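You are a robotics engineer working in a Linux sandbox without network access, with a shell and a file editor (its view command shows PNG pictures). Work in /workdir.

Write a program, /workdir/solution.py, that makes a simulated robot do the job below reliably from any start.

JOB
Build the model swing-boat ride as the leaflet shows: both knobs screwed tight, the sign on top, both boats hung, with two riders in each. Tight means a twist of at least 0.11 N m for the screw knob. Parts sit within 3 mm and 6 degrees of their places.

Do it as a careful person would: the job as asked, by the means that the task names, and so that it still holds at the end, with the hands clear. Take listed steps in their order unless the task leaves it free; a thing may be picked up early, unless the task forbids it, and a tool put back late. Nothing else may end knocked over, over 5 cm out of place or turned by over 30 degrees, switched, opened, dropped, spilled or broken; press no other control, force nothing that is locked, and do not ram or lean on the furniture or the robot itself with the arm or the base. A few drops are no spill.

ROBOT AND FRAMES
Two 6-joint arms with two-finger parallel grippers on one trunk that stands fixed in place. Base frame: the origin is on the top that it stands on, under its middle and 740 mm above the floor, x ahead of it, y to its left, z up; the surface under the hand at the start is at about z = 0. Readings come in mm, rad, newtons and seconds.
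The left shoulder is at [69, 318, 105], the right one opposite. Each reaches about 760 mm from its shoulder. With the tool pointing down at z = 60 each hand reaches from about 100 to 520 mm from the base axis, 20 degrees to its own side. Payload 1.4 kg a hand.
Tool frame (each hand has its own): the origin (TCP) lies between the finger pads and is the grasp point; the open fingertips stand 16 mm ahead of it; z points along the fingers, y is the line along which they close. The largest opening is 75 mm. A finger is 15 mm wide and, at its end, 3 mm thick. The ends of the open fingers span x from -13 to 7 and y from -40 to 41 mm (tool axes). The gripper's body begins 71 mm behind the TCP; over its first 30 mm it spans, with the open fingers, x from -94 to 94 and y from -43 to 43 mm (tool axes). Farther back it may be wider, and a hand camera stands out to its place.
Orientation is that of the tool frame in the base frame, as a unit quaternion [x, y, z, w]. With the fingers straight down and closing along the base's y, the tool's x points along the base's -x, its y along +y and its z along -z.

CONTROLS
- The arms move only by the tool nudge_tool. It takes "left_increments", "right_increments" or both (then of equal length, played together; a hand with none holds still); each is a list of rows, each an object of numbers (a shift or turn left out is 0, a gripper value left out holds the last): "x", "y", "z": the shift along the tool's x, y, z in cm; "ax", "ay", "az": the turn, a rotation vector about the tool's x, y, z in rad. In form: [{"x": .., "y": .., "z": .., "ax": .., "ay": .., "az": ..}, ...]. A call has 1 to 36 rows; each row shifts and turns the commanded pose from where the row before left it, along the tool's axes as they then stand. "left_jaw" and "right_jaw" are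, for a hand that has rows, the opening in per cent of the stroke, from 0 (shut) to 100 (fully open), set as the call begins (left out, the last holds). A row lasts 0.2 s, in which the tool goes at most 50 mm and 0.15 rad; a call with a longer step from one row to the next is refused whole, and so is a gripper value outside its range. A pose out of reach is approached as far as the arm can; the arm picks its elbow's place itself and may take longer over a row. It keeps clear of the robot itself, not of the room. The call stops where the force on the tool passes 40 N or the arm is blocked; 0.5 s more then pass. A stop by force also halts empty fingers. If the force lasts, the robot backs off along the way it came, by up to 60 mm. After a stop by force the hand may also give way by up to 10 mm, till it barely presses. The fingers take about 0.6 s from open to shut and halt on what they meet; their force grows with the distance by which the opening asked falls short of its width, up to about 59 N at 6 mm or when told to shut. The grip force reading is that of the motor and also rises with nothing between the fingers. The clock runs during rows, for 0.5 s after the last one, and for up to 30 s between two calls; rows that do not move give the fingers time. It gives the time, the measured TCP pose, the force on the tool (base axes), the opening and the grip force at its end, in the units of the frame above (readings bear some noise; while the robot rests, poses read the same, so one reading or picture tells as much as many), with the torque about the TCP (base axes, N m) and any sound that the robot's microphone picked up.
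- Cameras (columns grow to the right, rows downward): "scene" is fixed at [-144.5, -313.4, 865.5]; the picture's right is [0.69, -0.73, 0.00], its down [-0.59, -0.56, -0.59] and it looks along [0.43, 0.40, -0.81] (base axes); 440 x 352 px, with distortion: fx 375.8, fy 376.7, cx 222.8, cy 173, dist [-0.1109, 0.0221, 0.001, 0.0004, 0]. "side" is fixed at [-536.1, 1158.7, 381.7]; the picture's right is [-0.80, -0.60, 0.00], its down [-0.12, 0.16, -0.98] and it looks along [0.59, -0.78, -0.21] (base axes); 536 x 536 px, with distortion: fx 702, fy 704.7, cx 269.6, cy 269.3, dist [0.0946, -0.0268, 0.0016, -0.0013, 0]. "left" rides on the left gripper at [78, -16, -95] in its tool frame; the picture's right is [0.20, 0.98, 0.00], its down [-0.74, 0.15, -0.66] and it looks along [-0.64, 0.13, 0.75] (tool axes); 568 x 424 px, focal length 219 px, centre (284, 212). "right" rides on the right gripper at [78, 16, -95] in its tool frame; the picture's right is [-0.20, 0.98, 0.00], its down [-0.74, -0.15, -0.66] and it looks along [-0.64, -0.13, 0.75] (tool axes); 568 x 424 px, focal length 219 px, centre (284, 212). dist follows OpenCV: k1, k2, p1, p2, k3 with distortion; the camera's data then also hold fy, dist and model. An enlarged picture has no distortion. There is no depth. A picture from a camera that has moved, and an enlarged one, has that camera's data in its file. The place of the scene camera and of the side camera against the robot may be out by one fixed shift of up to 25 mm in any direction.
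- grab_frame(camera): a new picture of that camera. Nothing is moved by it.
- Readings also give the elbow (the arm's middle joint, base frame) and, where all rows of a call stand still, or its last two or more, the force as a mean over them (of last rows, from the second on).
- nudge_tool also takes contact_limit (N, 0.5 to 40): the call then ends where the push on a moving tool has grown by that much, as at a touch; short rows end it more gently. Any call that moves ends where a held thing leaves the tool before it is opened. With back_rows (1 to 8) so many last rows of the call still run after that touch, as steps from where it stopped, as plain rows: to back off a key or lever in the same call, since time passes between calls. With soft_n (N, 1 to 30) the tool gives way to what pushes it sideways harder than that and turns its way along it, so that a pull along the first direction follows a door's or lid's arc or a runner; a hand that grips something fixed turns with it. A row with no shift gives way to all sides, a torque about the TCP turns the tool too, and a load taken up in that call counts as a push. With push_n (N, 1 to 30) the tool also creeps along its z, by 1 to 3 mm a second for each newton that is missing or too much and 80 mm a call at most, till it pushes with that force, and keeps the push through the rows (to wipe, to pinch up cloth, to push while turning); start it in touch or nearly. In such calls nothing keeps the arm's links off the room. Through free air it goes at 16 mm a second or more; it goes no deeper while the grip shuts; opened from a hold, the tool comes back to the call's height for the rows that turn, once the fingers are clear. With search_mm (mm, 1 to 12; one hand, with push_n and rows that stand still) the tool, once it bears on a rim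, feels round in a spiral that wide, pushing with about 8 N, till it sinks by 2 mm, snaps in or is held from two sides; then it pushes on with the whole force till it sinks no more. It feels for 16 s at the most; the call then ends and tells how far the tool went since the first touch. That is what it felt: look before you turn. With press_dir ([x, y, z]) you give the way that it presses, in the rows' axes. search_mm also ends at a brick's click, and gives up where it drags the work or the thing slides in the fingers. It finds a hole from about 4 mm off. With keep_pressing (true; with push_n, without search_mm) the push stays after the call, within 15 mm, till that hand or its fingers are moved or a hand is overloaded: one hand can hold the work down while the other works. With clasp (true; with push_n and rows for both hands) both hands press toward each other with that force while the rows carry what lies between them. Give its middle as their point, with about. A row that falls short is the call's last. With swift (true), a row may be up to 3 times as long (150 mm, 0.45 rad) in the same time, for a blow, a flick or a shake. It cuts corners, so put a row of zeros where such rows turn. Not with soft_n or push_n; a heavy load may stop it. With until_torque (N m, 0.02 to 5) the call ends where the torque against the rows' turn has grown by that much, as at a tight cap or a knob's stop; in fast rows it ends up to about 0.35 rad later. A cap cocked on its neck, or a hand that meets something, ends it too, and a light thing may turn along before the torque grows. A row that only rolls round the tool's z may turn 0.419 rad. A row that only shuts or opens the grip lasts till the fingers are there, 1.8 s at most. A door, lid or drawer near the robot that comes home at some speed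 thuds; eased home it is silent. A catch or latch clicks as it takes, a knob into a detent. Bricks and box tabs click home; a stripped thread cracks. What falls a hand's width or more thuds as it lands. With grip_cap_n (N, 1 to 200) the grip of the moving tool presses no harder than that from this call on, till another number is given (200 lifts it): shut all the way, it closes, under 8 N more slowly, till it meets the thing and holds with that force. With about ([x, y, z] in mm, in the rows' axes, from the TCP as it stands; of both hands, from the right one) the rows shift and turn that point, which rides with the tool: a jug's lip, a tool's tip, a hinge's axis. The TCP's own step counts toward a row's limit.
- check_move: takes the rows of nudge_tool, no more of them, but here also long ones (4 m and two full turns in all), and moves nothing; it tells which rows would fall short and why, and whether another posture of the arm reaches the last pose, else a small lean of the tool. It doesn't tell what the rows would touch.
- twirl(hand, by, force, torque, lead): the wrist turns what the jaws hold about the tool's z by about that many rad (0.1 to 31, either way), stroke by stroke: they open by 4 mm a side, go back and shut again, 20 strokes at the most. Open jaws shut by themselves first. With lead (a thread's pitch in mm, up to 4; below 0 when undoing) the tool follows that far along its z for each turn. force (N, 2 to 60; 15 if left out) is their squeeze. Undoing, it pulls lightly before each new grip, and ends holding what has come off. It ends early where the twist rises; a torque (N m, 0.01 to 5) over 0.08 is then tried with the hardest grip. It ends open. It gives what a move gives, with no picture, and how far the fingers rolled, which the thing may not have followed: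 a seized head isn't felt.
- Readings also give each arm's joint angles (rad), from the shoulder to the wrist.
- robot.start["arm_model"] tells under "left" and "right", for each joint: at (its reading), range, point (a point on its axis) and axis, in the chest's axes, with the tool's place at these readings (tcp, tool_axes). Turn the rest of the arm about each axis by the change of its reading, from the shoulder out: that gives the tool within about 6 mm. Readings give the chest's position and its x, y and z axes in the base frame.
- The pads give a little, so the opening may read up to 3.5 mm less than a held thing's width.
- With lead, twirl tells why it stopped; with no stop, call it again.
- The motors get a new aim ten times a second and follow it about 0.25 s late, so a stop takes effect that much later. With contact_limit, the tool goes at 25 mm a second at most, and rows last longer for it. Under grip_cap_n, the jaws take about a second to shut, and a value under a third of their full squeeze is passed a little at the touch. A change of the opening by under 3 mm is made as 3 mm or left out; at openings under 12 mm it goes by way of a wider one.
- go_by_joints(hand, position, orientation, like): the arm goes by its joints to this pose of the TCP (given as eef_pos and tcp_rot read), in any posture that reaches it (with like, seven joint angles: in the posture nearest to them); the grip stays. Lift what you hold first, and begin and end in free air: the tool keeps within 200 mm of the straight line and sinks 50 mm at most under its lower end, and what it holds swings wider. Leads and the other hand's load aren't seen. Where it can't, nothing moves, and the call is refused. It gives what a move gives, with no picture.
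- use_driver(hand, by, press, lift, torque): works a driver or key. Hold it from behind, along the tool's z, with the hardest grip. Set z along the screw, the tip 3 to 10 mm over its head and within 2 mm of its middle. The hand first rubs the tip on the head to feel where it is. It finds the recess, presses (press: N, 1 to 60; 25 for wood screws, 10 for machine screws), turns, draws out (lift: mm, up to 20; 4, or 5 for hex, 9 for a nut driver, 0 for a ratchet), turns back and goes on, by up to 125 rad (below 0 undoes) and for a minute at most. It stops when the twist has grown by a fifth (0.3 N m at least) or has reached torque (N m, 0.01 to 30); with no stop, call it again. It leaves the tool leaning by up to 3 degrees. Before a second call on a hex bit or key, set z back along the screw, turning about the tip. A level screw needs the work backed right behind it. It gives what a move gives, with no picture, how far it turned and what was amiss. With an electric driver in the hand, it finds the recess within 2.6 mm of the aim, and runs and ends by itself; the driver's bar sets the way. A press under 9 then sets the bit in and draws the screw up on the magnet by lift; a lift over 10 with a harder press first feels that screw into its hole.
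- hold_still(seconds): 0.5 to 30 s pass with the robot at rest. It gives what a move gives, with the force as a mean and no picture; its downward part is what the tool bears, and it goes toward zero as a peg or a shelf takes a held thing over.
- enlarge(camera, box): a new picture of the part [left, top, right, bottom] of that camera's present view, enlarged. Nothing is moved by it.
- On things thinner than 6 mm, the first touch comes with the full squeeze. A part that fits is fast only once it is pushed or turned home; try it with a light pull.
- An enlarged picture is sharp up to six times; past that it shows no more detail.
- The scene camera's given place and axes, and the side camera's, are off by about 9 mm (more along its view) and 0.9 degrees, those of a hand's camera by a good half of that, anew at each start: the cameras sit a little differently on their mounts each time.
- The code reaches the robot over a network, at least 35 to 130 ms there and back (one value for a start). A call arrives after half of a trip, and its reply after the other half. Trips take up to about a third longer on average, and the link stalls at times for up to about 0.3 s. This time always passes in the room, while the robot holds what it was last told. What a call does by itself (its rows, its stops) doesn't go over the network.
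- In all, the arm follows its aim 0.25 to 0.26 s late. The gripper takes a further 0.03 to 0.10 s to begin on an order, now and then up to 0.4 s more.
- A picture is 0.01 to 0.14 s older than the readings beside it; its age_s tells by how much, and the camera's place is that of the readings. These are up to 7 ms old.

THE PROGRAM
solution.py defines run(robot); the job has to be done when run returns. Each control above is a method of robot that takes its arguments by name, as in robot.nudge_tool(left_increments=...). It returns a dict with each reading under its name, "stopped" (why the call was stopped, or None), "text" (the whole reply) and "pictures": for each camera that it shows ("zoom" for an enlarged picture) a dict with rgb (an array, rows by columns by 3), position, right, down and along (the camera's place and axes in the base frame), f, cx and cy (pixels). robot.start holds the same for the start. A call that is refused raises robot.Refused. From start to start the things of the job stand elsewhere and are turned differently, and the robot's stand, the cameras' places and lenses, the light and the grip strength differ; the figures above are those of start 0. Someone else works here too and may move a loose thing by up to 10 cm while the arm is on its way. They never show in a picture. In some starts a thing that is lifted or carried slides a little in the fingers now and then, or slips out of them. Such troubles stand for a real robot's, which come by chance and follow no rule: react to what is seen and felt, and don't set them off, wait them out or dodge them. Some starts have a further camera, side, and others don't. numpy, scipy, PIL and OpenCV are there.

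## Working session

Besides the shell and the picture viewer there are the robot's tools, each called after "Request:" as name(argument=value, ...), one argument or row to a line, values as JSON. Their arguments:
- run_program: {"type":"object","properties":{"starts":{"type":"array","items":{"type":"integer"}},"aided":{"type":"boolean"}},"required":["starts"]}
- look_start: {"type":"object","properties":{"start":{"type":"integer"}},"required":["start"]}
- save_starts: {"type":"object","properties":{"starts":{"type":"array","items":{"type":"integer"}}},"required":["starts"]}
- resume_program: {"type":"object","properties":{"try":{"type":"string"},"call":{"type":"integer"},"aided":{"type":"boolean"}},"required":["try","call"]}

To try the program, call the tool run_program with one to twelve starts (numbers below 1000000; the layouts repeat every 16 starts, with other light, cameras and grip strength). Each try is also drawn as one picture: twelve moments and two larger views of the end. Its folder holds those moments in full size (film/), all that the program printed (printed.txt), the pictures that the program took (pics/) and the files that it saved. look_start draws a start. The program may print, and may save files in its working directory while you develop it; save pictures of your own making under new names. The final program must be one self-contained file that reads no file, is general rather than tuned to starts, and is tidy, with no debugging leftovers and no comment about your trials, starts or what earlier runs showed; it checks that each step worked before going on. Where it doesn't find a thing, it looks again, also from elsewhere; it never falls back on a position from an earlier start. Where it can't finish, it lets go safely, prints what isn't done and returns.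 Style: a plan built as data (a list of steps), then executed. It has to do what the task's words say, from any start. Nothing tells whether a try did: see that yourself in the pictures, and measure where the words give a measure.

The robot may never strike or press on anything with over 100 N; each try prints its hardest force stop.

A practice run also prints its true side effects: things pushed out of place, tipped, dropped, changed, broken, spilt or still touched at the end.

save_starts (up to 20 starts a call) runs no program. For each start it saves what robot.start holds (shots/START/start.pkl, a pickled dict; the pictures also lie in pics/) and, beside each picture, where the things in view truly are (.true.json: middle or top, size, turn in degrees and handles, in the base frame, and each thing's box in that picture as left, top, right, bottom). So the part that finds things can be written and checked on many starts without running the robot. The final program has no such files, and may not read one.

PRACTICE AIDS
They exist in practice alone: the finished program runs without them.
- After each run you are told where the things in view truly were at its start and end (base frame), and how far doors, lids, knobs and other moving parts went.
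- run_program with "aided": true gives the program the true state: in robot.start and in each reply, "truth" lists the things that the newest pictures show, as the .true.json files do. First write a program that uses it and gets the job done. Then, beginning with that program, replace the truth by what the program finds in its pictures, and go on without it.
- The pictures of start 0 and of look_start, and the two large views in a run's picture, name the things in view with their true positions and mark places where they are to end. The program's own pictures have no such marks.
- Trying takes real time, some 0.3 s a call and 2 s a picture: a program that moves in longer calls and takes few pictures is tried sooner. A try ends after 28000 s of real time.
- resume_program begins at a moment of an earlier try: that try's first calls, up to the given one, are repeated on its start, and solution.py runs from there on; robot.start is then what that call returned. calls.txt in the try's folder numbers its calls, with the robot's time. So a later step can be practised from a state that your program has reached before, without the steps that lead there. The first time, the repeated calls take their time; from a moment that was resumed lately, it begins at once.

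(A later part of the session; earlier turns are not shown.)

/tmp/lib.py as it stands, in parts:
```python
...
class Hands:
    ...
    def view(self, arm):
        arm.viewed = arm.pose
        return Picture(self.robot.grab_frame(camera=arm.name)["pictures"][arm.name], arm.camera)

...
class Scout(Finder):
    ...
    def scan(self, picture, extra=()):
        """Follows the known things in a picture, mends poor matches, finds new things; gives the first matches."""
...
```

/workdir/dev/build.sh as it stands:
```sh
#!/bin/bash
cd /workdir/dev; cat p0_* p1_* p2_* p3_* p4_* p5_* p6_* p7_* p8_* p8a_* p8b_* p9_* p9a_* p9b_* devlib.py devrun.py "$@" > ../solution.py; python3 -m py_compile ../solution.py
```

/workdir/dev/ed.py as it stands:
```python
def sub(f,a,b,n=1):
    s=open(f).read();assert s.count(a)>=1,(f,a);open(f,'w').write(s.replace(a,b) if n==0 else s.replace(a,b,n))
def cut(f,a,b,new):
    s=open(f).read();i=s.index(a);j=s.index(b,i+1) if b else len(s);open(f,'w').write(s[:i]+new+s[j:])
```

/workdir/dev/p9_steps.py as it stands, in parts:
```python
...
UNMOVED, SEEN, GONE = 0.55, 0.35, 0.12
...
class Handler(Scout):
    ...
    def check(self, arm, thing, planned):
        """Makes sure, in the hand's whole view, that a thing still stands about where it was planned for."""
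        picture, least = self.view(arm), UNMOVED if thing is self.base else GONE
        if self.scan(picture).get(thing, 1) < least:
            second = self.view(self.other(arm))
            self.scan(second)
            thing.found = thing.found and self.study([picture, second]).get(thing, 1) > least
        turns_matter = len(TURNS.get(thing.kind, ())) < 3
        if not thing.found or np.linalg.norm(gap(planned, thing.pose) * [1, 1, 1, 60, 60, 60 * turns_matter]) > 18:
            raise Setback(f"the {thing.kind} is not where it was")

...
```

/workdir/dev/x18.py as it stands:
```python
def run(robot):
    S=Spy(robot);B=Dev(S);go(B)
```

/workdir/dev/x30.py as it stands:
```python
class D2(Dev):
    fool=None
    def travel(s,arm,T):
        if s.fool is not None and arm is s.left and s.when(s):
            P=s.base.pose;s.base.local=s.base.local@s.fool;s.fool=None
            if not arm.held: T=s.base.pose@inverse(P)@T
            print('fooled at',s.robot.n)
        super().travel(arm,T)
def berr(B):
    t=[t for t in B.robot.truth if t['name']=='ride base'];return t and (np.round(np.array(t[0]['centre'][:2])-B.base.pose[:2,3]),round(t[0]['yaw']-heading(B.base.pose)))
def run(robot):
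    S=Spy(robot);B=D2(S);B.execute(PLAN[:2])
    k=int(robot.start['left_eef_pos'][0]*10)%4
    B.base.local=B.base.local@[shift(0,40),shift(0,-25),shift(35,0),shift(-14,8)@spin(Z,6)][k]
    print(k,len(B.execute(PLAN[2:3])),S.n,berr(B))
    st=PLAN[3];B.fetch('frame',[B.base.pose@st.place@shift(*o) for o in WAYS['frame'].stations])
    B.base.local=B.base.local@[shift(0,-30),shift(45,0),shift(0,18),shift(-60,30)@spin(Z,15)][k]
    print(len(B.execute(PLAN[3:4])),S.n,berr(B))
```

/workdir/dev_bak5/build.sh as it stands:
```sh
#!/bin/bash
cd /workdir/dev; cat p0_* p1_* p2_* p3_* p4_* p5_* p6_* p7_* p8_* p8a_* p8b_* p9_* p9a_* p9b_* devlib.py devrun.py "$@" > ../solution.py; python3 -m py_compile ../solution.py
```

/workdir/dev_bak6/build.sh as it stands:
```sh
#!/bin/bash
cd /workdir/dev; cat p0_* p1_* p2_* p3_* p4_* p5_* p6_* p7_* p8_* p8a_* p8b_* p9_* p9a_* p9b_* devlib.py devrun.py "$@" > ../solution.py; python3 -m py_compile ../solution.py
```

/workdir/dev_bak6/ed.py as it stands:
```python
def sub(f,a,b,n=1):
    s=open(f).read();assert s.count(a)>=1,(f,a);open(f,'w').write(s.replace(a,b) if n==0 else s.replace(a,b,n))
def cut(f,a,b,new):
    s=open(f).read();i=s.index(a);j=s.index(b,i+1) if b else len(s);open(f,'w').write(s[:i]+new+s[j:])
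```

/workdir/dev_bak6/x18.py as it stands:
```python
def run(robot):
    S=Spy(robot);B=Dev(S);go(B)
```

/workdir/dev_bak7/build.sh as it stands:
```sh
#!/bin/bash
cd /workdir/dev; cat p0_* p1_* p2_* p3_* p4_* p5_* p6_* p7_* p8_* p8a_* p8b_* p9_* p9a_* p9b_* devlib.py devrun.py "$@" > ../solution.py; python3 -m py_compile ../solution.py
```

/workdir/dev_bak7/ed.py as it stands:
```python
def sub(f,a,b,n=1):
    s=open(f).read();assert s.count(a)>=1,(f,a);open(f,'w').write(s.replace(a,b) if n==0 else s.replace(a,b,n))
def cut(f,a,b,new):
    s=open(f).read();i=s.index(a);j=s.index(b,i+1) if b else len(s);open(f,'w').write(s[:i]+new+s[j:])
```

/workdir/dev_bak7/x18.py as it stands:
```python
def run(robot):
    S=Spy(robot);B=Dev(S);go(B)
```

```bash
cd /workdir/dev; cat > /tmp/e.py <<'E'
from ed import *
sub('p9_steps.py','''        picture, least = self.view(arm), UNMOVED if thing is self.base else GONE
        if self.scan(picture).get(thing, 1) < least:
''','''        picture, least = self.view(arm), UNMOVED if thing is self.base else GONE
        if self.scan(picture).get(thing, GONE) < least:
''')
E
PYTHONPATH=. python3 /tmp/e.py; grep -n "get(thing, GONE)" p9_steps.py; ls ../runs | tail -8; for d in ../runs/066_*; do echo $d; grep -A3 "check.*base" $d/notes.txt | head -30; done 2>/dev/null | head -90
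```

```text
95:        if self.scan(picture).get(thing, GONE) < least:
064_start4111
065_start4109
066_start1
066_start10
066_start12
066_start13
066_start4
066_start6
../runs/066_start1
  check 45 base
    46 bas35 boa76 boa99 fra90 fra96 boa100 boa70 sig35 
   adopt 46 base [268. 277.   0.] 0 True [267. 270.  11.] 0 true-est [-0.  0.  0.] tilt 0
    47 bas97 boa100 boa92 fra86 fra91 boa84 boa76 kno71 rid60 rid77 rid77 rid65 sig95 
--
  check 50 base
    51 bas100 boa93 boa88 fra94 fra73 boa80 
    52 bas100 boa100 
    55 bas99 boa95 boa97 fra96 boa76 
--
  check 68 base
    69 bas99 boa97 boa69 fra96 fra95 boa100 kno96 kno85 
    70 bas100 
    72 bas100 
--
  check 102 base
    103 bas16 boa96 fra*74 boa88 boa84 sig54 true-est [45.   0.4  0.4] tilt 0
    104 bas45 boa85 boa98 fra*72 fra89 boa87 boa78 kno69 kno39 rid81 rid91 sig71 true-est [45.4  0.4  0.3] tilt 0
   adopt 104 base [269. 265.   0.] 0 True [274. 262.  11.] 0 true-est [-0. -0.  0.] tilt 0
--
  check 106 base
    107 bas91 boa99 fra*67 boa86 boa87 sig59 true-est [ 0.2  0.7 -0.4] tilt 0
    109 bas98 boa99 fra*74 boa94 true-est [-0.3  0.6  0.1] tilt 0
  ways 4 [(-1, -1), (-1, 1), (1, 1), (1, -1)]
../runs/066_start10
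  check 36 base
    37 bas5 boa98 fra86 fra0 bea78 kno96 kno82 
   adopt 37 base [264. 315.   0.] 0 False [333. 288.  11.] 0 
   adopt 37 base [352. 267.   0.] 0 True [332. 271.  11.] 0 true-est [-0. -0.  0.] tilt 0
--
  check 40 base
    41 bas98 boa100 fra81 bea83 kno98 kno88 
    42 bas95 boa100 
    44 bas90 boa100 
--
  check 75 base
    76 boa97 fra*92 boa99 boa82 true-est [-64.4  54.4  -0.4] tilt 1
    79 bas0 boa46 boa98 fra100 fra*87 bea61 boa86 boa82 kno70 kno41 rid98 rid91 rid83 rid94 sig64 true-est [-64.2  54.6  -0.4] tilt 1
  ways 4 [(-1, -1), (-1, 1), (1, -1), (1, 1)]
--
  check 134 base
    135 boa90 fra*84 boa97 boa78 true-est [-64.   54.2  -0.1] tilt 1
    137 boa87 fra*84 bas0 boa20 boa81 true-est [-63.7  54.3  -0.3] tilt 1
  ways 4 [(-1, -1), (-1, 1), (1, -1), (1, 1)]
--
  check 210 base
    211 bas0 boa95 boa97 fra*76 boa98 boa87 true-est [-64.4  54.4  -0.3] tilt 1
    212 bas0 boa80 boa99 fra*77 bea54 boa72 boa80 kno73 kno50 rid93 rid92 rid86 rid90 sig61 true-est [-63.8  54.9  -0.8] tilt 1
    212 bas1 boa85 boa98 fra*78 boa86 boa83 bea49 kno76 kno59 rid97 rid92 rid90 rid90 sig61 true-est [-64.   55.1  -0.7] tilt 1
--
  check 220 base
    221 bas77 boa100 fra*78 boa90 boa89 true-est [ 0.1  0.1 -0.2] tilt 0
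    223 bas100 boa98 fra*83 boa78 true-est [ 0.2  0.1 -0.3] tilt 0
  ways 4 [(-1, -1), (-1, 1), (1, -1), (1, 1)]
../runs/066_start12
  check 69 base
    70 bas99 boa99 fra79 fra75 kno97 
    71 bas99 boa100 
    73 bas92 boa100 
--
  check 104 base
    105 bas46 boa98 boa92 fra*77 fra92 boa55 true-est [44.4  3.3  1.5] tilt 0
    106 bas25 boa98 boa58 fra*82 fra98 bea53 boa94 boa90 kno94 kno77 sig50 true-est [45.  -0.2  0.7] tilt 0
    106 bas36 boa100 boa82 fra*81 fra92 boa77 bea64 boa90 kno81 kno72 sig46 true-est [45.1 -0.2  0.5] tilt 0
--
  check 114 base
    115 bas99 boa97 boa97 fra*75 fra91 boa81 kno98 true-est [-0.   0.8 -1. ] tilt 4
    117 bas100 boa98 fra*73 fra97 boa100 boa55 true-est [ 0.3 -0.4 -0.5] tilt 4
  ways 3 [(-1, -1), (1, -1), (-1, 1)]
../runs/066_start13
  check 26 base
    27 bas21 boa96 boa97 fra63 boa100 
   adopt 27 base [275. 210.   0.] 0 True [275. 215.  11.] 0 true-est [ 0.  0. -0.] tilt 0
    28 bas88 boa100 boa71 bea52 boa94 boa90 kno93 kno62 rid81 rid73 rid68 rid70 sig97 
--
  check 31 base
    32 bas99 boa97 boa98 fra70 boa100 
    33 bas100 
    35 bas100 
--
  check 64 base
    65 bas15 boa100 fra*71 boa90 boa72 rid98 rid87 rid85 rid85 sig91 true-est [ -0.6 -30.2   0.6] tilt 1
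    66 bas30 boa99 boa96 fra*81 fra95 bea57 boa76 boa87 kno75 kno76 rid80 sig95 true-est [ -0.5 -30.2   0.3] tilt 1
   adopt 66 base [293. 208.   0.] 0 True [291. 205.  11.] 0 true-est [0. 0. 0.] tilt 0
--
  check 68 base
    69 bas95 boa98 fra*75 boa91 boa80 rid91 rid88 rid87 rid82 sig76 true-est [-0.2 -0.4  0.3] tilt 0
    71 bas99 boa99 fra*68 boa76 boa100 boa91 true-est [0.6 0.4 0.2] tilt 0
  ways 4 [(-1, -1), (-1, 1), (1, -1), (1, 1)]
```

```bash
cd /workdir/dev; ./build.sh x30.py; wc -l ../solution.py
```

```text
2264 ../solution.py
```

Request:
run_program(
  starts=[10,3,7,14],
  aided=true,
)

```text
start 10: the program ran to its end; ended at 168 s after 100 calls; force stops 0; side effects: none; picture: runs/067_start10/film.png
truly, at the start (base frame, mm): ride base middle [325.0, 275.0, 11.0], turned -72.0 degrees; a-frame middle [383.0, 621.0, 91.0], turned -80.0 degrees; a-frame middle [400.0, 523.0, 91.0], turned -80.0 degrees; cross beam middle [206.0, 560.0, 34.0], turned -80.0 degrees; swing boat middle [400.0, 55.0, 88.0], turned -90.0 degrees; swing boat middle [400.0, -45.0, 88.0], turned -90.0 degrees; rider doll middle [230.0, 70.0, 39.0], turned -90.0 degrees; rider doll middle [230.0, 15.0, 39.0], turned -90.0 degrees; rider doll middle [230.0, -40.0, 39.0], turned -90.0 degrees; rider doll middle [230.0, -95.0, 39.0], turned -90.0 degrees; ride sign middle [295.0, -15.0, 33.0], turned -90.0 degrees; screw knob middle [270.0, 602.0, 34.0], turned -80.0 degrees; screw knob middle [287.0, 503.0, 34.0], turned -80.0 degrees; swing-boat ride leaflet middle [603.0, 264.0, 133.0], turned -89.0 degrees; boat board middle [330.0, -15.0, 10.0], turned -90.0 degrees; frame board middle [315.0, 579.0, 14.0], turned -80.0 degrees
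truly, at the end (base frame, mm): ride base middle [344.0, 268.0, 11.0], turned -38.0 degrees; a-frame middle [383.0, 621.0, 91.0], turned -80.0 degrees; a-frame middle [423.0, 207.0, 93.0], turned 142.0 degrees; cross beam middle [206.0, 560.0, 34.0], turned -80.0 degrees; swing boat middle [400.0, 55.0, 88.0], turned -90.0 degrees; swing boat middle [400.0, -45.0, 88.0], turned -90.0 degrees; rider doll middle [230.0, 70.0, 39.0], turned -90.0 degrees; rider doll middle [230.0, 15.0, 39.0], turned -90.0 degrees; rider doll middle [230.0, -40.0, 39.0], turned -90.0 degrees; rider doll middle [230.0, -95.0, 39.0], turned -90.0 degrees; ride sign middle [295.0, -15.0, 33.0], turned -90.0 degrees; screw knob middle [270.0, 602.0, 34.0], turned -80.0 degrees; screw knob middle [287.0, 503.0, 34.0], turned -80.0 degrees; boat board middle [330.0, -15.0, 10.0], turned -90.0 degrees; swing-boat ride leaflet middle [603.0, 264.0, 133.0], turned -89.0 degrees; frame board middle [315.0, 579.0, 14.0], turned -80.0 degrees
face base: the base is not where it was
   recover at 32
3 0 56 (array([ 28., -17.]), -3)
mount right A-frame: the base is not where it was
   recover at 76
0 100 (array([ 28., -16.]), -3)

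start 3: the program ran to its end; ended at 170 s after 99 calls; force stops 0; side effects: none; picture: runs/067_start3/film.png
truly, at the start (base frame, mm): ride base middle [325.0, 174.0, 11.0], turned -90.0 degrees; a-frame middle [397.0, 476.0, 91.0], turned -95.0 degrees; a-frame middle [388.0, 376.0, 91.0], turned -95.0 degrees; cross beam middle [210.0, 461.0, 34.0], turned -95.0 degrees; swing boat middle [400.0, -45.0, 88.0], turned -90.0 degrees; swing boat middle [400.0, -145.0, 88.0], turned -90.0 degrees; rider doll middle [230.0, -30.0, 39.0], turned -90.0 degrees; rider doll middle [230.0, -85.0, 39.0], turned -90.0 degrees; rider doll middle [230.0, -140.0, 39.0], turned -90.0 degrees; rider doll middle [230.0, -195.0, 39.0], turned -90.0 degrees; ride sign middle [295.0, -115.0, 33.0], turned -90.0 degrees; screw knob middle [282.0, 485.0, 34.0], turned -95.0 degrees; screw knob middle [273.0, 386.0, 34.0], turned -95.0 degrees; boat board middle [330.0, -115.0, 10.0], turned -90.0 degrees; frame board middle [319.0, 452.0, 14.0], turned -95.0 degrees
truly, at the end (base frame, mm): ride base middle [298.0, 173.0, 11.0], turned -61.0 degrees; a-frame middle [397.0, 476.0, 91.0], turned -95.0 degrees; a-frame middle [347.0, 86.0, 93.0], turned -61.0 degrees; cross beam middle [210.0, 461.0, 34.0], turned -95.0 degrees; swing boat middle [400.0, -45.0, 88.0], turned -90.0 degrees; swing boat middle [400.0, -145.0, 88.0], turned -90.0 degrees; rider doll middle [230.0, -30.0, 39.0], turned -90.0 degrees; rider doll middle [230.0, -85.0, 39.0], turned -90.0 degrees; rider doll middle [230.0, -140.0, 39.0], turned -90.0 degrees; rider doll middle [230.0, -195.0, 39.0], turned -90.0 degrees; ride sign middle [295.0, -115.0, 33.0], turned -90.0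 degrees; screw knob middle [282.0, 485.0, 34.0], turned -95.0 degrees; screw knob middle [273.0, 386.0, 34.0], turned -95.0 degrees; boat board middle [330.0, -115.0, 10.0], turned -90.0 degrees; swing-boat ride leaflet middle [597.0, 197.0, 133.0], turned -91.0 degrees; frame board middle [319.0, 452.0, 14.0], turned -95.0 degrees
face base: the base is not where it was
   recover at 32
2 0 49 (array([-9.,  0.]), -1)
mount right A-frame: the base is not where it was
   recover at 71
0 99 (array([-9.,  1.]), -1)

start 7: the program ran to its end; ended at 161 s after 95 calls; force stops 0; side effects: none; picture: runs/067_start7/film.png
truly, at the start (base frame, mm): ride base middle [308.0, 291.0, 11.0], turned -67.0 degrees; a-frame middle [387.0, 611.0, 91.0], turned -88.0 degrees; a-frame middle [391.0, 511.0, 91.0], turned -88.0 degrees; cross beam middle [203.0, 575.0, 34.0], turned -88.0 degrees; swing boat middle [399.0, 33.0, 88.0], turned -92.0 degrees; swing boat middle [395.0, -67.0, 88.0], turned -92.0 degrees; rider doll middle [229.0, 54.0, 39.0], turned -92.0 degrees; rider doll middle [227.0, -1.0, 39.0], turned -92.0 degrees; rider doll middle [225.0, -56.0, 39.0], turned -92.0 degrees; rider doll middle [223.0, -111.0, 39.0], turned -92.0 degrees; ride sign middle [291.0, -33.0, 33.0], turned -92.0 degrees; screw knob middle [272.0, 607.0, 34.0], turned -88.0 degrees; screw knob middle [276.0, 508.0, 34.0], turned -88.0 degrees; swing-boat ride leaflet middle [602.0, 234.0, 133.0], turned -90.0 degrees; boat board middle [326.0, -34.0, 10.0], turned -92.0 degrees; frame board middle [313.0, 579.0, 14.0], turned -88.0 degrees
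truly, at the end (base frame, mm): ride base middle [306.0, 260.0, 11.0], turned -41.0 degrees; a-frame middle [387.0, 611.0, 91.0], turned -88.0 degrees; a-frame middle [381.0, 193.0, 93.0], turned 139.0 degrees; cross beam middle [203.0, 575.0, 34.0], turned -88.0 degrees; swing boat middle [399.0, 33.0, 88.0], turned -92.0 degrees; swing boat middle [395.0, -67.0, 88.0], turned -92.0 degrees; rider doll middle [229.0, 54.0, 39.0], turned -92.0 degrees; rider doll middle [227.0, -1.0, 39.0], turned -92.0 degrees; rider doll middle [225.0, -56.0, 39.0], turned -92.0 degrees; rider doll middle [223.0, -111.0, 39.0], turned -92.0 degrees; ride sign middle [291.0, -33.0, 33.0], turned -92.0 degrees; screw knob middle [272.0, 607.0, 34.0], turned -88.0 degrees; screw knob middle [276.0, 508.0, 34.0], turned -88.0 degrees; boat board middle [326.0, -34.0, 10.0], turned -92.0 degrees; swing-boat ride leaflet middle [602.0, 234.0, 133.0], turned -90.0 degrees; frame board middle [313.0, 579.0, 14.0], turned -88.0 degrees
face base: the base is not where it was
   recover at 35
2 0 53 (array([-11.,   0.]), 0)
0 95 (array([-11.,   0.]), 1)

start 14: the program ran to its end; ended at 166 s after 101 calls; force stops 0; side effects: none; picture: runs/067_start14/film.png
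truly, at the start (base frame, mm): ride base middle [327.0, 184.0, 11.0], turned -84.0 degrees; a-frame middle [387.0, 491.0, 91.0], turned -94.0 degrees; a-frame middle [380.0, 391.0, 91.0], turned -94.0 degrees; cross beam middle [201.0, 474.0, 34.0], turned -94.0 degrees; swing boat middle [403.0, -30.0, 88.0], turned -92.0 degrees; swing boat middle [398.0, -130.0, 88.0], turned -92.0 degrees; rider doll middle [233.0, -8.0, 39.0], turned -92.0 degrees; rider doll middle [231.0, -63.0, 39.0], turned -92.0 degrees; rider doll middle [229.0, -118.0, 39.0], turned -92.0 degrees; rider doll middle [226.0, -173.0, 39.0], turned -92.0 degrees; ride sign middle [295.0, -96.0, 33.0], turned -92.0 degrees; screw knob middle [273.0, 499.0, 34.0], turned -94.0 degrees; screw knob middle [265.0, 399.0, 34.0], turned -94.0 degrees; frame board middle [310.0, 466.0, 14.0], turned -94.0 degrees; boat board middle [330.0, -97.0, 10.0], turned -92.0 degrees
truly, at the end (base frame, mm): ride base middle [309.0, 179.0, 11.0], turned -59.0 degrees; a-frame middle [387.0, 491.0, 91.0], turned -94.0 degrees; a-frame middle [361.0, 94.0, 93.0], turned 121.0 degrees; cross beam middle [201.0, 474.0, 34.0], turned -94.0 degrees; swing boat middle [403.0, -30.0, 88.0], turned -92.0 degrees; swing boat middle [398.0, -130.0, 88.0], turned -92.0 degrees; rider doll middle [233.0, -8.0, 39.0], turned -92.0 degrees; rider doll middle [231.0, -63.0, 39.0], turned -92.0 degrees; rider doll middle [229.0, -118.0, 39.0], turned -92.0 degrees; rider doll middle [226.0, -173.0, 39.0], turned -92.0 degrees; ride sign middle [295.0, -96.0, 33.0], turned -92.0 degrees; screw knob middle [273.0, 499.0, 34.0], turned -94.0 degrees; screw knob middle [265.0, 399.0, 34.0], turned -94.0 degrees; boat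 board middle [330.0, -97.0, 10.0], turned -92.0 degrees; swing-boat ride leaflet middle [603.0, 181.0, 133.0], turned -86.0 degrees; frame board middle [310.0, 466.0, 14.0], turned -94.0 degrees
face base: the base is not where it was
   recover at 35
0 0 53 (array([-6., -0.]), -1)
mount right A-frame: the base is not where it was
   recover at 74
0 101 (array([-8.,  2.]), -1)
```

```bash
cd /workdir/runs; for d in 066_*; do echo $d; cat $d/printed.txt | tail -8; done; grep -A2 "check.*base" 067_start10/notes.txt
```

```text
066_start1
face base: the base is not where it was
   recover at 47
1 0 83 (array([8., 0.]), -1)
mount right A-frame: the base is not where it was
   recover at 104
0 134 (array([10., -2.]), -2)
066_start10
3 0 55 (array([-4.,  5.]), 0)
mount right A-frame: the frame does not go into its slot
   recover at 131
mount right A-frame: the frame does not go into its slot
   recover at 180
mount right A-frame: the base is not where it was
   recover at 212
0 245 (array([-0.,  7.]), 1)
066_start12
1 0 84 (array([-4.,  0.]), 1)
mount right A-frame: the base is not where it was
   recover at 106
0 137 (array([-4.,  1.]), 1)
066_start13
face base: the base is not where it was
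   recover at 28
0 0 46 (array([-3.,  2.]), 0)
mount right A-frame: the base is not where it was
   recover at 66
0 99 (array([-5.,  3.]), 1)
066_start4
3 0 61 (array([-13.,  10.]), 3)
mount right A-frame: the base is not where it was
   recover at 81
0 120 (array([-16.,   9.]), 3)
066_start6
face base: the base is not where it was
   recover at 31
2 0 49 (array([-16.,   5.]), 0)
mount right A-frame: the base is not where it was
   recover at 71
0 104 (array([-18.,   6.]), 1)
  check 30 base
    31 bas6 boa98 fra0 fra86 bea82 kno98 kno85 
   adopt 31 base [243. 324.   0.] 0 False [312. 305.  11.] 0 
--
  check 41 base
    42 bas96 boa99 fra84 bea85 kno92 kno84 
    43 bas94 boa100 
--
  check 74 base
    75 boa94 fra*90 boa84 boa100 true-est [-64.   54.8  -0.3] tilt 1
    76 bas2 boa96 boa99 fra*91 bea65 boa75 kno88 kno86 rid88 rid90 rid67 sig55 true-est [-64.1  54.6  -0.3] tilt 1
--
  check 78 base
    79 boa97 fra*90 boa86 boa92 true-est [ 0.1 -0.1 -0.4] tilt 0
    80 bas89 boa96 boa100 fra*81 bea47 boa70 kno72 kno73 rid94 rid87 rid60 sig55 true-est [ 0.  -0.1 -0.3] tilt 0
```

```bash
cd /workdir/dev; ./build.sh x18.py
```

```text
(no output)
```

Request:
run_program(
  starts=[512,513,514,515,516,517,518,519,520,521,522,523],
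  aided=true,
)

```text
start 512: the program ran to its end; ended at 1769 s after 1033 calls; force stops 0; side effects: none; picture: runs/068_start512/film.png
truly, at the start (base frame, mm): ride base middle [338.0, 174.0, 11.0], turned -79.0 degrees; a-frame middle [374.0, 496.0, 91.0], turned -100.0 degrees; a-frame middle [357.0, 398.0, 91.0], turned -100.0 degrees; cross beam middle [187.0, 499.0, 34.0], turned -100.0 degrees; swing boat middle [389.0, -34.0, 88.0], turned -85.0 degrees; swing boat middle [398.0, -134.0, 88.0], turned -85.0 degrees; rider doll middle [218.0, -35.0, 39.0], turned -85.0 degrees; rider doll middle [223.0, -90.0, 39.0], turned -85.0 degrees; rider doll middle [228.0, -145.0, 39.0], turned -85.0 degrees; rider doll middle [234.0, -199.0, 39.0], turned -85.0 degrees; ride sign middle [291.0, -114.0, 33.0], turned -85.0 degrees; screw knob middle [261.0, 516.0, 34.0], turned -100.0 degrees; screw knob middle [244.0, 418.0, 34.0], turned -100.0 degrees; frame board middle [295.0, 480.0, 14.0], turned -100.0 degrees; boat board middle [326.0, -111.0, 10.0], turned -85.0 degrees
truly, at the end (base frame, mm): ride base middle [301.0, 183.0, 11.0], turned -63.0 degrees; a-frame middle [255.0, 271.0, 93.0], turned 117.0 degrees; a-frame middle [348.0, 95.0, 93.0], turned 117.0 degrees; cross beam middle [301.0, 183.0, 163.0], turned 118.0 degrees; swing boat middle [325.0, 138.0, 124.0], turned -62.0 degrees; swing boat middle [276.0, 227.0, 124.0], turned -62.0 degrees; rider doll middle [350.0, 152.0, 85.0], turned 113.0 degrees; rider doll middle [299.0, 125.0, 85.0], turned -54.0 degrees; rider doll middle [300.0, 240.0, 85.0], turned -101.0 degrees; rider doll middle [250.0, 214.0, 86.0], turned 9.0 degrees; ride sign middle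 [301.0, 183.0, 181.0], turned -62.0 degrees; screw knob middle [255.0, 271.0, 183.0], turned -174.0 degrees; screw knob middle [348.0, 95.0, 183.0], turned 60.0 degrees; frame board middle [295.0, 480.0, 14.0], turned -100.0 degrees
DONE [] 1033 calls 1305 s

start 513: the program ran to its end; ended at 1710 s after 999 calls; force stops 0; side effects: none; picture: runs/068_start513/film.png
truly, at the start (base frame, mm): ride base middle [274.0, 270.0, 11.0], turned -81.0 degrees; a-frame middle [329.0, 589.0, 91.0], turned -87.0 degrees; a-frame middle [334.0, 490.0, 91.0], turned -87.0 degrees; cross beam middle [146.0, 550.0, 34.0], turned -87.0 degrees; swing boat middle [350.0, 55.0, 88.0], turned -90.0 degrees; swing boat middle [350.0, -45.0, 88.0], turned -90.0 degrees; rider doll middle [180.0, 70.0, 39.0], turned -90.0 degrees; rider doll middle [180.0, 15.0, 39.0], turned -90.0 degrees; rider doll middle [180.0, -40.0, 39.0], turned -90.0 degrees; rider doll middle [180.0, -95.0, 39.0], turned -90.0 degrees; ride sign middle [245.0, -15.0, 33.0], turned -90.0 degrees; screw knob middle [214.0, 584.0, 34.0], turned -87.0 degrees; screw knob middle [219.0, 484.0, 34.0], turned -87.0 degrees; swing-boat ride leaflet middle [545.0, 254.0, 133.0], turned -91.0 degrees; frame board middle [256.0, 556.0, 14.0], turned -87.0 degrees; boat board middle [280.0, -15.0, 10.0], turned -90.0 degrees
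truly, at the end (base frame, mm): ride base middle [287.0, 267.0, 11.0], turned -54.0 degrees; a-frame middle [227.0, 348.0, 93.0], turned 126.0 degrees; a-frame middle [347.0, 187.0, 93.0], turned 126.0 degrees; cross beam middle [287.0, 268.0, 163.0], turned 126.0 degrees; swing boat middle [317.0, 227.0, 124.0], turned -54.0 degrees; swing boat middle [256.0, 308.0, 124.0], turned -54.0 degrees; rider doll middle [340.0, 244.0, 85.0], turned 111.0 degrees; rider doll middle [293.0, 210.0, 85.0], turned -59.0 degrees; rider doll middle [279.0, 326.0, 85.0], turned 114.0 degrees; rider doll middle [233.0, 290.0, 86.0], turned -30.0 degrees; ride sign middle [287.0, 268.0, 181.0], turned -53.0 degrees; screw knob middle [227.0, 348.0, 183.0], turned 117.0 degrees; screw knob middle [347.0, 187.0, 183.0], turned 48.0 degrees; frame board middle [256.0, 556.0, 14.0], turned -87.0 degrees
DONE [] 999 calls 1314 s

start 514: the program ran to its end; ended at 1934 s after 1130 calls; force stops 0; side effects: none; picture: runs/068_start514/film.png
truly, at the start (base frame, mm): ride base middle [336.0, 77.0, 11.0], turned -89.0 degrees; a-frame middle [380.0, 386.0, 91.0], turned -93.0 degrees; a-frame middle [375.0, 286.0, 91.0], turned -93.0 degrees; cross beam middle [194.0, 365.0, 34.0], turned -93.0 degrees; swing boat middle [395.0, -138.0, 88.0], turned -87.0 degrees; swing boat middle [401.0, -238.0, 88.0], turned -87.0 degrees; rider doll middle [224.0, -133.0, 39.0], turned -87.0 degrees; rider doll middle [227.0, -188.0, 39.0], turned -87.0 degrees; rider doll middle [231.0, -243.0, 39.0], turned -87.0 degrees; rider doll middle [234.0, -298.0, 39.0], turned -87.0 degrees; ride sign middle [294.0, -214.0, 33.0], turned -87.0 degrees; screw knob middle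 [265.0, 392.0, 34.0], turned -93.0 degrees; screw knob middle [260.0, 292.0, 34.0], turned -93.0 degrees; frame board middle [304.0, 360.0, 14.0], turned -93.0 degrees; boat board middle [329.0, -212.0, 10.0], turned -87.0 degrees; swing-boat ride leaflet middle [612.0, 62.0, 133.0], turned -91.0 degrees
truly, at the end (base frame, mm): ride base middle [287.0, 90.0, 11.0], turned -87.0 degrees; a-frame middle [282.0, 190.0, 93.0], turned 92.0 degrees; a-frame middle [292.0, -10.0, 93.0], turned -87.0 degrees; cross beam middle [287.0, 90.0, 163.0], turned 93.0 degrees; swing boat middle [289.0, 41.0, 124.0], turned -87.0 degrees; swing boat middle [284.0, 139.0, 124.0], turned -87.0 degrees; rider doll middle [318.0, 43.0, 85.0], turned 96.0 degrees; rider doll middle [261.0, 39.0, 85.0], turned 56.0 degrees; rider doll middle [313.0, 141.0, 85.0], turned -135.0 degrees; rider doll middle [255.0, 138.0, 85.0], turned 79.0 degrees; ride sign middle [287.0, 90.0, 181.0], turned -87.0 degrees; screw knob middle [282.0, 190.0, 183.0], turned -51.0 degrees; screw knob middle [292.0, -10.0, 183.0], turned -123.0 degrees; frame board middle [304.0, 360.0, 14.0], turned -93.0 degrees; boat board middle [329.0, -212.0, 10.0], turned -87.0 degrees
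mount sign: the sign does not go into its slot
   recover at 646
mount sign: the sign does not go into its slot
   recover at 693
DONE [] 1130 calls 1430 s

start 515: the program ran to its end; ended at 1720 s after 962 calls; force stops 0; side effects: none; picture: runs/068_start515/film.png
truly, at the start (base frame, mm): ride base middle [325.0, 174.0, 11.0], turned -90.0 degrees; a-frame middle [396.0, 476.0, 91.0], turned -95.0 degrees; a-frame middle [388.0, 376.0, 91.0], turned -95.0 degrees; cross beam middle [210.0, 461.0, 34.0], turned -95.0 degrees; swing boat middle [400.0, -45.0, 88.0], turned -90.0 degrees; swing boat middle [400.0, -145.0, 88.0], turned -90.0 degrees; rider doll middle [230.0, -30.0, 39.0], turned -90.0 degrees; rider doll middle [230.0, -85.0, 39.0], turned -90.0 degrees; rider doll middle [230.0, -140.0, 39.0], turned -90.0 degrees; rider doll middle [230.0, -195.0, 39.0], turned -90.0 degrees; ride sign middle [295.0, -115.0, 33.0], turned -90.0 degrees; screw knob middle [282.0, 485.0, 34.0], turned -95.0 degrees; screw knob middle [273.0, 386.0, 34.0], turned -95.0 degrees; boat board middle [330.0, -115.0, 10.0], turned -90.0 degrees; frame board middle [319.0, 452.0, 14.0], turned -95.0 degrees
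truly, at the end (base frame, mm): ride base middle [305.0, 167.0, 11.0], turned -65.0 degrees; a-frame middle [262.0, 257.0, 93.0], turned 115.0 degrees; a-frame middle [347.0, 77.0, 93.0], turned -65.0 degrees; cross beam middle [304.0, 167.0, 163.0], turned 115.0 degrees; swing boat middle [325.0, 122.0, 124.0], turned -65.0 degrees; swing boat middle [284.0, 213.0, 124.0], turned -65.0 degrees; rider doll middle [352.0, 135.0, 85.0], turned 114.0 degrees; rider doll middle [299.0, 110.0, 86.0], turned -68.0 degrees; rider doll middle [311.0, 225.0, 86.0], turned 138.0 degrees; rider doll middle [258.0, 201.0, 85.0], turned 80.0 degrees; ride sign middle [305.0, 168.0, 181.0], turned -64.0 degrees; screw knob middle [262.0, 257.0, 183.0], turned -126.0 degrees; screw knob middle [347.0, 77.0, 183.0], turned -117.0 degrees; frame board middle [319.0, 452.0, 14.0], turned -95.0 degrees
DONE [] 962 calls 1291 s

start 516: the program ran to its end; ended at 1682 s after 950 calls; force stops 0; side effects: none; picture: runs/068_start516/film.png
truly, at the start (base frame, mm): ride base middle [285.0, 182.0, 11.0], turned -89.0 degrees; a-frame middle [368.0, 519.0, 91.0], turned -77.0 degrees; a-frame middle [390.0, 422.0, 91.0], turned -77.0 degrees; cross beam middle [194.0, 447.0, 34.0], turned -77.0 degrees; swing boat middle [399.0, -34.0, 88.0], turned -93.0 degrees; swing boat middle [394.0, -134.0, 88.0], turned -93.0 degrees; rider doll middle [230.0, -11.0, 39.0], turned -93.0 degrees; rider doll middle [227.0, -66.0, 39.0], turned -93.0 degrees; rider doll middle [225.0, -121.0, 39.0], turned -93.0 degrees; rider doll middle [222.0, -176.0, 39.0], turned -93.0 degrees; ride sign middle [291.0, -99.0, 33.0], turned -93.0 degrees; screw knob middle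 [256.0, 493.0, 34.0], turned -77.0 degrees; screw knob middle [279.0, 395.0, 34.0], turned -77.0 degrees; frame board middle [301.0, 473.0, 14.0], turned -77.0 degrees; boat board middle [326.0, -101.0, 10.0], turned -93.0 degrees
truly, at the end (base frame, mm): ride base middle [302.0, 188.0, 11.0], turned -72.0 degrees; a-frame middle [271.0, 284.0, 93.0], turned 108.0 degrees; a-frame middle [333.0, 93.0, 93.0], turned -72.0 degrees; cross beam middle [302.0, 188.0, 163.0], turned 108.0 degrees; swing boat middle [318.0, 140.0, 124.0], turned -72.0 degrees; swing boat middle [287.0, 235.0, 124.0], turned -72.0 degrees; rider doll middle [345.0, 150.0, 85.0], turned 99.0 degrees; rider doll middle [289.0, 132.0, 85.0], turned -67.0 degrees; rider doll middle [315.0, 245.0, 85.0], turned 102.0 degrees; rider doll middle [259.0, 226.0, 85.0], turned 81.0 degrees; ride sign middle [302.0, 188.0, 181.0], turned -71.0 degrees; screw knob middle [271.0, 284.0, 183.0], turned -55.0 degrees; screw knob middle [333.0, 93.0, 183.0], turned -129.0 degrees; frame board middle [301.0, 473.0, 14.0], turned -77.0 degrees
DONE [] 950 calls 1280 s

start 517: the program ran to its end; ended at 1731 s after 989 calls; force stops 0; side effects: none; picture: runs/068_start517/film.png
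truly, at the start (base frame, mm): ride base middle [297.0, 271.0, 11.0], turned -97.0 degrees; a-frame middle [384.0, 596.0, 91.0], turned -82.0 degrees; a-frame middle [397.0, 497.0, 91.0], turned -82.0 degrees; cross beam middle [205.0, 542.0, 34.0], turned -82.0 degrees; swing boat middle [400.0, 57.0, 88.0], turned -88.0 degrees; swing boat middle [404.0, -43.0, 88.0], turned -88.0 degrees; rider doll middle [229.0, 65.0, 39.0], turned -88.0 degrees; rider doll middle [231.0, 10.0, 39.0], turned -88.0 degrees; rider doll middle [234.0, -45.0, 39.0], turned -88.0 degrees; rider doll middle [236.0, -100.0, 39.0], turned -88.0 degrees; ride sign middle [298.0, -18.0, 33.0], turned -88.0 degrees; screw knob middle [270.0, 581.0, 34.0], turned -82.0 degrees; screw knob middle [283.0, 482.0, 34.0], turned -82.0 degrees; swing-boat ride leaflet middle [598.0, 305.0, 133.0], turned -91.0 degrees; frame board middle [314.0, 557.0, 14.0], turned -82.0 degrees; boat board middle [333.0, -16.0, 10.0], turned -88.0 degrees
truly, at the end (base frame, mm): ride base middle [311.0, 258.0, 11.0], turned -50.0 degrees; a-frame middle [247.0, 334.0, 93.0], turned 129.0 degrees; a-frame middle [375.0, 181.0, 93.0], turned 130.0 degrees; cross beam middle [311.0, 259.0, 163.0], turned 130.0 degrees; swing boat middle [345.0, 218.0, 124.0], turned -50.0 degrees; swing boat middle [279.0, 296.0, 124.0], turned -50.0 degrees; rider doll middle [367.0, 237.0, 85.0], turned 115.0 degrees; rider doll middle [323.0, 200.0, 85.0], turned -59.0 degrees; rider doll middle [300.0, 315.0, 85.0], turned 112.0 degrees; rider doll middle [256.0, 277.0, 85.0], turned -35.0 degrees; ride sign middle [311.0, 259.0, 181.0], turned -50.0 degrees; screw knob middle [247.0, 334.0, 183.0], turned 134.0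 degrees; screw knob middle [375.0, 181.0, 183.0], turned 59.0 degrees; frame board middle [314.0, 557.0, 14.0], turned -82.0 degrees
DONE [] 989 calls 1292 s

start 518: the program ran to its end; ended at 1730 s after 1026 calls; force stops 0; side effects: none; picture: runs/068_start518/film.png
truly, at the start (base frame, mm): ride base middle [263.0, 163.0, 11.0], turned -107.0 degrees; a-frame middle [395.0, 508.0, 91.0], turned -84.0 degrees; a-frame middle [406.0, 409.0, 91.0], turned -84.0 degrees; cross beam middle [214.0, 458.0, 34.0], turned -84.0 degrees; swing boat middle [395.0, -78.0, 88.0], turned -86.0 degrees; swing boat middle [402.0, -177.0, 88.0], turned -86.0 degrees; rider doll middle [225.0, -74.0, 39.0], turned -86.0 degrees; rider doll middle [229.0, -129.0, 39.0], turned -86.0 degrees; rider doll middle [232.0, -184.0, 39.0], turned -86.0 degrees; rider doll middle [236.0, -239.0, 39.0], turned -86.0 degrees; ride sign middle [295.0, -155.0, 33.0], turned -86.0 degrees; screw knob middle [280.0, 495.0, 34.0], turned -84.0 degrees; screw knob middle [292.0, 396.0, 34.0], turned -84.0 degrees; boat board middle [330.0, -152.0, 10.0], turned -86.0 degrees; frame board middle [323.0, 470.0, 14.0], turned -84.0 degrees
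truly, at the end (base frame, mm): ride base middle [287.0, 159.0, 11.0], turned -74.0 degrees; a-frame middle [259.0, 255.0, 93.0], turned 106.0 degrees; a-frame middle [315.0, 63.0, 93.0], turned -74.0 degrees; cross beam middle [287.0, 159.0, 163.0], turned 107.0 degrees; swing boat middle [301.0, 111.0, 124.0], turned -73.0 degrees; swing boat middle [272.0, 207.0, 124.0], turned -73.0 degrees; rider doll middle [329.0, 120.0, 85.0], turned 95.0 degrees; rider doll middle [273.0, 102.0, 85.0], turned -59.0 degrees; rider doll middle [298.0, 215.0, 85.0], turned -98.0 degrees; rider doll middle [243.0, 199.0, 86.0], turned 71.0 degrees; ride sign middle [287.0, 160.0, 181.0], turned -73.0 degrees; screw knob middle [259.0, 255.0, 183.0], turned -50.0 degrees; screw knob middle [315.0, 64.0, 183.0], turned -116.0 degrees; frame board middle [323.0, 470.0, 14.0], turned -84.0 degrees
DONE [] 1026 calls 1297 s

start 519: the program ran to its end; ended at 1687 s after 1002 calls; force stops 0; side effects: none; picture: runs/068_start519/film.png
truly, at the start (base frame, mm): ride base middle [308.0, 291.0, 11.0], turned -67.0 degrees; a-frame middle [387.0, 611.0, 91.0], turned -88.0 degrees; a-frame middle [391.0, 511.0, 91.0], turned -88.0 degrees; cross beam middle [203.0, 575.0, 34.0], turned -88.0 degrees; swing boat middle [399.0, 33.0, 88.0], turned -92.0 degrees; swing boat middle [395.0, -67.0, 88.0], turned -92.0 degrees; rider doll middle [229.0, 54.0, 39.0], turned -92.0 degrees; rider doll middle [227.0, -1.0, 39.0], turned -92.0 degrees; rider doll middle [225.0, -56.0, 39.0], turned -92.0 degrees; rider doll middle [223.0, -111.0, 39.0], turned -92.0 degrees; ride sign middle [291.0, -33.0, 33.0], turned -92.0 degrees; screw knob middle [272.0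, 607.0, 34.0], turned -88.0 degrees; screw knob middle [276.0, 508.0, 34.0], turned -88.0 degrees; swing-boat ride leaflet middle [602.0, 234.0, 133.0], turned -90.0 degrees; boat board middle [326.0, -34.0, 10.0], turned -92.0 degrees; frame board middle [313.0, 579.0, 14.0], turned -88.0 degrees
truly, at the end (base frame, mm): ride base middle [305.0, 299.0, 11.0], turned -45.0 degrees; a-frame middle [234.0, 370.0, 93.0], turned 134.0 degrees; a-frame middle [375.0, 228.0, 93.0], turned 135.0 degrees; cross beam middle [305.0, 300.0, 163.0], turned 135.0 degrees; swing boat middle [340.0, 264.0, 124.0], turned -45.0 degrees; swing boat middle [269.0, 334.0, 124.0], turned -45.0 degrees; rider doll middle [361.0, 284.0, 85.0], turned 134.0 degrees; rider doll middle [320.0, 244.0, 85.0], turned -44.0 degrees; rider doll middle [289.0, 355.0, 85.0], turned 133.0 degrees; rider doll middle [248.0, 313.0, 86.0], turned -35.0 degrees; ride sign middle [305.0, 299.0, 181.0], turned -45.0 degrees; screw knob middle [234.0, 370.0, 183.0], turned -166.0 degrees; screw knob middle [375.0, 228.0, 183.0], turned 110.0 degrees; frame board middle [313.0, 579.0, 14.0], turned -88.0 degrees
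mount near rider of the right boat: the rider can't be brought to its place as it is held
   recover at 842
DONE [] 1002 calls 1276 s

start 520: the program ran to its end; ended at 1618 s after 991 calls; force stops 0; side effects: none; picture: runs/068_start520/film.png
truly, at the start (base frame, mm): ride base middle [229.0, 178.0, 11.0], turned -91.0 degrees; a-frame middle [345.0, 497.0, 91.0], turned -99.0 degrees; a-frame middle [328.0, 398.0, 91.0], turned -99.0 degrees; cross beam middle [157.0, 497.0, 34.0], turned -99.0 degrees; swing boat middle [345.0, -23.0, 88.0], turned -88.0 degrees; swing boat middle [348.0, -123.0, 88.0], turned -88.0 degrees; rider doll middle [175.0, -13.0, 39.0], turned -88.0 degrees; rider doll middle [177.0, -68.0, 39.0], turned -88.0 degrees; rider doll middle [178.0, -123.0, 39.0], turned -88.0 degrees; rider doll middle [180.0, -178.0, 39.0], turned -88.0 degrees; ride sign middle [242.0, -96.0, 33.0], turned -88.0 degrees; screw knob middle [231.0, 515.0, 34.0], turned -99.0 degrees; screw knob middle [215.0, 417.0, 34.0], turned -99.0 degrees; swing-boat ride leaflet middle [556.0, 150.0, 133.0], turned -92.0 degrees; frame board middle [266.0, 479.0, 14.0], turned -99.0 degrees; boat board middle [277.0, -95.0, 10.0], turned -88.0 degrees
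truly, at the end (base frame, mm): ride base middle [300.0, 200.0, 11.0], turned -63.0 degrees; a-frame middle [254.0, 289.0, 93.0], turned 116.0 degrees; a-frame middle [345.0, 111.0, 93.0], turned 117.0 degrees; cross beam middle [300.0, 200.0, 163.0], turned 117.0 degrees; swing boat middle [322.0, 155.0, 124.0], turned -63.0 degrees; swing boat middle [277.0, 244.0, 124.0], turned -63.0 degrees; rider doll middle [348.0, 168.0, 85.0], turned 130.0 degrees; rider doll middle [297.0, 142.0, 85.0], turned -51.0 degrees; rider doll middle [303.0, 257.0, 85.0], turned 133.0 degrees; rider doll middle [251.0, 231.0, 85.0], turned 88.0 degrees; ride sign middle [300.0, 200.0, 181.0], turned -63.0 degrees; screw knob middle [254.0, 289.0, 183.0], turned -180.0 degrees; screw knob middle [345.0, 111.0, 183.0], turned -166.0 degrees; frame board middle [266.0, 479.0, 14.0], turned -99.0 degrees
mount far rider of the left boat: the rider can't be brought to its place as it is held
   recover at 875
DONE [] 991 calls 1258 s

start 521: the program ran to its end; ended at 1704 s after 948 calls; force stops 0; side effects: none; picture: runs/068_start521/film.png
truly, at the start (base frame, mm): ride base middle [292.0, 173.0, 11.0], turned -85.0 degrees; a-frame middle [378.0, 476.0, 91.0], turned -90.0 degrees; a-frame middle [379.0, 376.0, 91.0], turned -90.0 degrees; cross beam middle [193.0, 445.0, 34.0], turned -90.0 degrees; swing boat middle [404.0, -62.0, 88.0], turned -91.0 degrees; swing boat middle [403.0, -162.0, 88.0], turned -91.0 degrees; rider doll middle [235.0, -45.0, 39.0], turned -91.0 degrees; rider doll middle [234.0, -100.0, 39.0], turned -91.0 degrees; rider doll middle [233.0, -155.0, 39.0], turned -91.0 degrees; rider doll middle [233.0, -210.0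, 39.0], turned -91.0 degrees; ride sign middle [299.0, -130.0, 33.0], turned -91.0 degrees; screw knob middle [263.0, 475.0, 34.0], turned -90.0 degrees; screw knob middle [264.0, 375.0, 34.0], turned -90.0 degrees; boat board middle [334.0, -131.0, 10.0], turned -91.0 degrees; frame board middle [303.0, 445.0, 14.0], turned -90.0 degrees
truly, at the end (base frame, mm): ride base middle [298.0, 181.0, 11.0], turned -75.0 degrees; a-frame middle [274.0, 278.0, 93.0], turned 104.0 degrees; a-frame middle [324.0, 85.0, 93.0], turned -75.0 degrees; cross beam middle [299.0, 182.0, 163.0], turned 105.0 degrees; swing boat middle [312.0, 132.0, 124.0], turned -75.0 degrees; swing boat middle [286.0, 228.0, 124.0], turned -75.0 degrees; rider doll middle [340.0, 140.0, 85.0], turned 104.0 degrees; rider doll middle [283.0, 125.0, 85.0], turned 68.0 degrees; rider doll middle [313.0, 236.0, 85.0], turned 131.0 degrees; rider doll middle [258.0, 220.0, 85.0], turned 16.0 degrees; ride sign middle [299.0, 181.0, 181.0], turned -75.0 degrees; screw knob middle [274.0, 278.0, 183.0], turned 162.0 degrees; screw knob middle [324.0, 85.0, 183.0], turned -124.0 degrees; frame board middle [303.0, 445.0, 14.0], turned -90.0 degrees
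DONE [] 948 calls 1273 s

start 522: the program ran to its end; ended at 1571 s after 927 calls; force stops 0; side effects: none; picture: runs/068_start522/film.png
truly, at the start (base frame, mm): ride base middle [325.0, 275.0, 11.0], turned -72.0 degrees; a-frame middle [383.0, 621.0, 91.0], turned -80.0 degrees; a-frame middle [400.0, 523.0, 91.0], turned -80.0 degrees; cross beam middle [206.0, 560.0, 34.0], turned -80.0 degrees; swing boat middle [400.0, 55.0, 88.0], turned -90.0 degrees; swing boat middle [400.0, -45.0, 88.0], turned -90.0 degrees; rider doll middle [230.0, 70.0, 39.0], turned -90.0 degrees; rider doll middle [230.0, 15.0, 39.0], turned -90.0 degrees; rider doll middle [230.0, -40.0, 39.0], turned -90.0 degrees; rider doll middle [230.0, -95.0, 39.0], turned -90.0 degrees; ride sign middle [295.0, -15.0, 33.0], turned -90.0 degrees; screw knob middle [270.0, 602.0, 34.0], turned -80.0 degrees; screw knob middle [287.0, 503.0, 34.0], turned -80.0 degrees; swing-boat ride leaflet middle [603.0, 264.0, 133.0], turned -89.0 degrees; boat board middle [330.0, -15.0, 10.0], turned -90.0 degrees; frame board middle [315.0, 579.0, 14.0], turned -80.0 degrees
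truly, at the end (base frame, mm): ride base middle [337.0, 267.0, 11.0], turned -47.0 degrees; a-frame middle [269.0, 340.0, 93.0], turned 133.0 degrees; a-frame middle [405.0, 195.0, 93.0], turned 133.0 degrees; cross beam middle [337.0, 268.0, 163.0], turned 134.0 degrees; swing boat middle [371.0, 232.0, 124.0], turned -46.0 degrees; swing boat middle [303.0, 302.0, 124.0], turned -46.0 degrees; rider doll middle [392.0, 252.0, 85.0], turned 119.0 degrees; rider doll middle [351.0, 211.0, 85.0], turned -48.0 degrees; rider doll middle [324.0, 321.0, 84.0], turned 121.0 degrees; rider doll middle [282.0, 281.0, 86.0], turned -43.0 degrees; ride sign middle [338.0, 268.0, 181.0], turned -46.0 degrees; screw knob middle [269.0, 340.0, 183.0], turned 73.0 degrees; screw knob middle [405.0, 195.0, 183.0], turned 67.0 degrees; frame board middle [315.0, 579.0, 14.0], turned -80.0 degrees
DONE [] 927 calls 1206 s

start 523: the program ran to its end; ended at 1540 s after 886 calls; force stops 0; side effects: none; picture: runs/068_start523/film.png
truly, at the start (base frame, mm): ride base middle [323.0, 261.0, 11.0], turned -91.0 degrees; a-frame middle [394.0, 582.0, 91.0], turned -92.0 degrees; a-frame middle [391.0, 482.0, 91.0], turned -92.0 degrees; cross beam middle [208.0, 558.0, 34.0], turned -92.0 degrees; swing boat middle [401.0, 67.0, 88.0], turned -88.0 degrees; swing boat middle [405.0, -33.0, 88.0], turned -88.0 degrees; rider doll middle [231.0, 76.0, 39.0], turned -88.0 degrees; rider doll middle [233.0, 21.0, 39.0], turned -88.0 degrees; rider doll middle [235.0, -34.0, 39.0], turned -88.0 degrees; rider doll middle [236.0, -89.0, 39.0], turned -88.0 degrees; ride sign middle [299.0, -7.0, 33.0], turned -88.0 degrees; screw knob middle [279.0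, 586.0, 34.0], turned -92.0 degrees; screw knob middle [276.0, 486.0, 34.0], turned -92.0 degrees; swing-boat ride leaflet middle [609.0, 265.0, 133.0], turned -92.0 degrees; frame board middle [318.0, 555.0, 14.0], turned -92.0 degrees; boat board middle [334.0, -5.0, 10.0], turned -88.0 degrees
truly, at the end (base frame, mm): ride base middle [322.0, 285.0, 11.0], turned -55.0 degrees; a-frame middle [265.0, 367.0, 93.0], turned 125.0 degrees; a-frame middle [380.0, 203.0, 93.0], turned 125.0 degrees; cross beam middle [323.0, 284.0, 163.0], turned 126.0 degrees; swing boat middle [352.0, 243.0, 124.0], turned -54.0 degrees; swing boat middle [292.0, 324.0, 124.0], turned -54.0 degrees; rider doll middle [375.0, 260.0, 85.0], turned 107.0 degrees; rider doll middle [328.0, 225.0, 85.0], turned -58.0 degrees; rider doll middle [314.0, 340.0, 84.0], turned 111.0 degrees; rider doll middle [236.0, -89.0, 39.0], turned -88.0 degrees; ride sign middle [323.0, 285.0, 181.0], turned -54.0 degrees; screw knob middle [265.0, 367.0, 183.0], turned 134.0 degrees; screw knob middle [380.0, 203.0, 183.0], turned 66.0 degrees; frame board middle [318.0, 555.0, 14.0], turned -92.0 degrees
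mount near rider of the left boat: the place of the rider is out of reach
   recover at 878
mount near rider of the left boat: the place of the rider is out of reach
   recover at 879
mount near rider of the left boat: the place of the rider is out of reach
   recover at 880
mount near rider of the left boat: the place of the rider is out of reach
   recover at 880
mount near rider of the left boat: the place of the rider is out of reach
   recover at 880
mount near rider of the left boat: the place of the rider is out of reach
   recover at 880
mount near rider of the left boat: the place of the rider is out of reach
   recover at 880
mount near rider of the left boat: the place of the rider is out of reach
   recover at 880
LEFT near rider of the left boat 886 calls 1178 s
```

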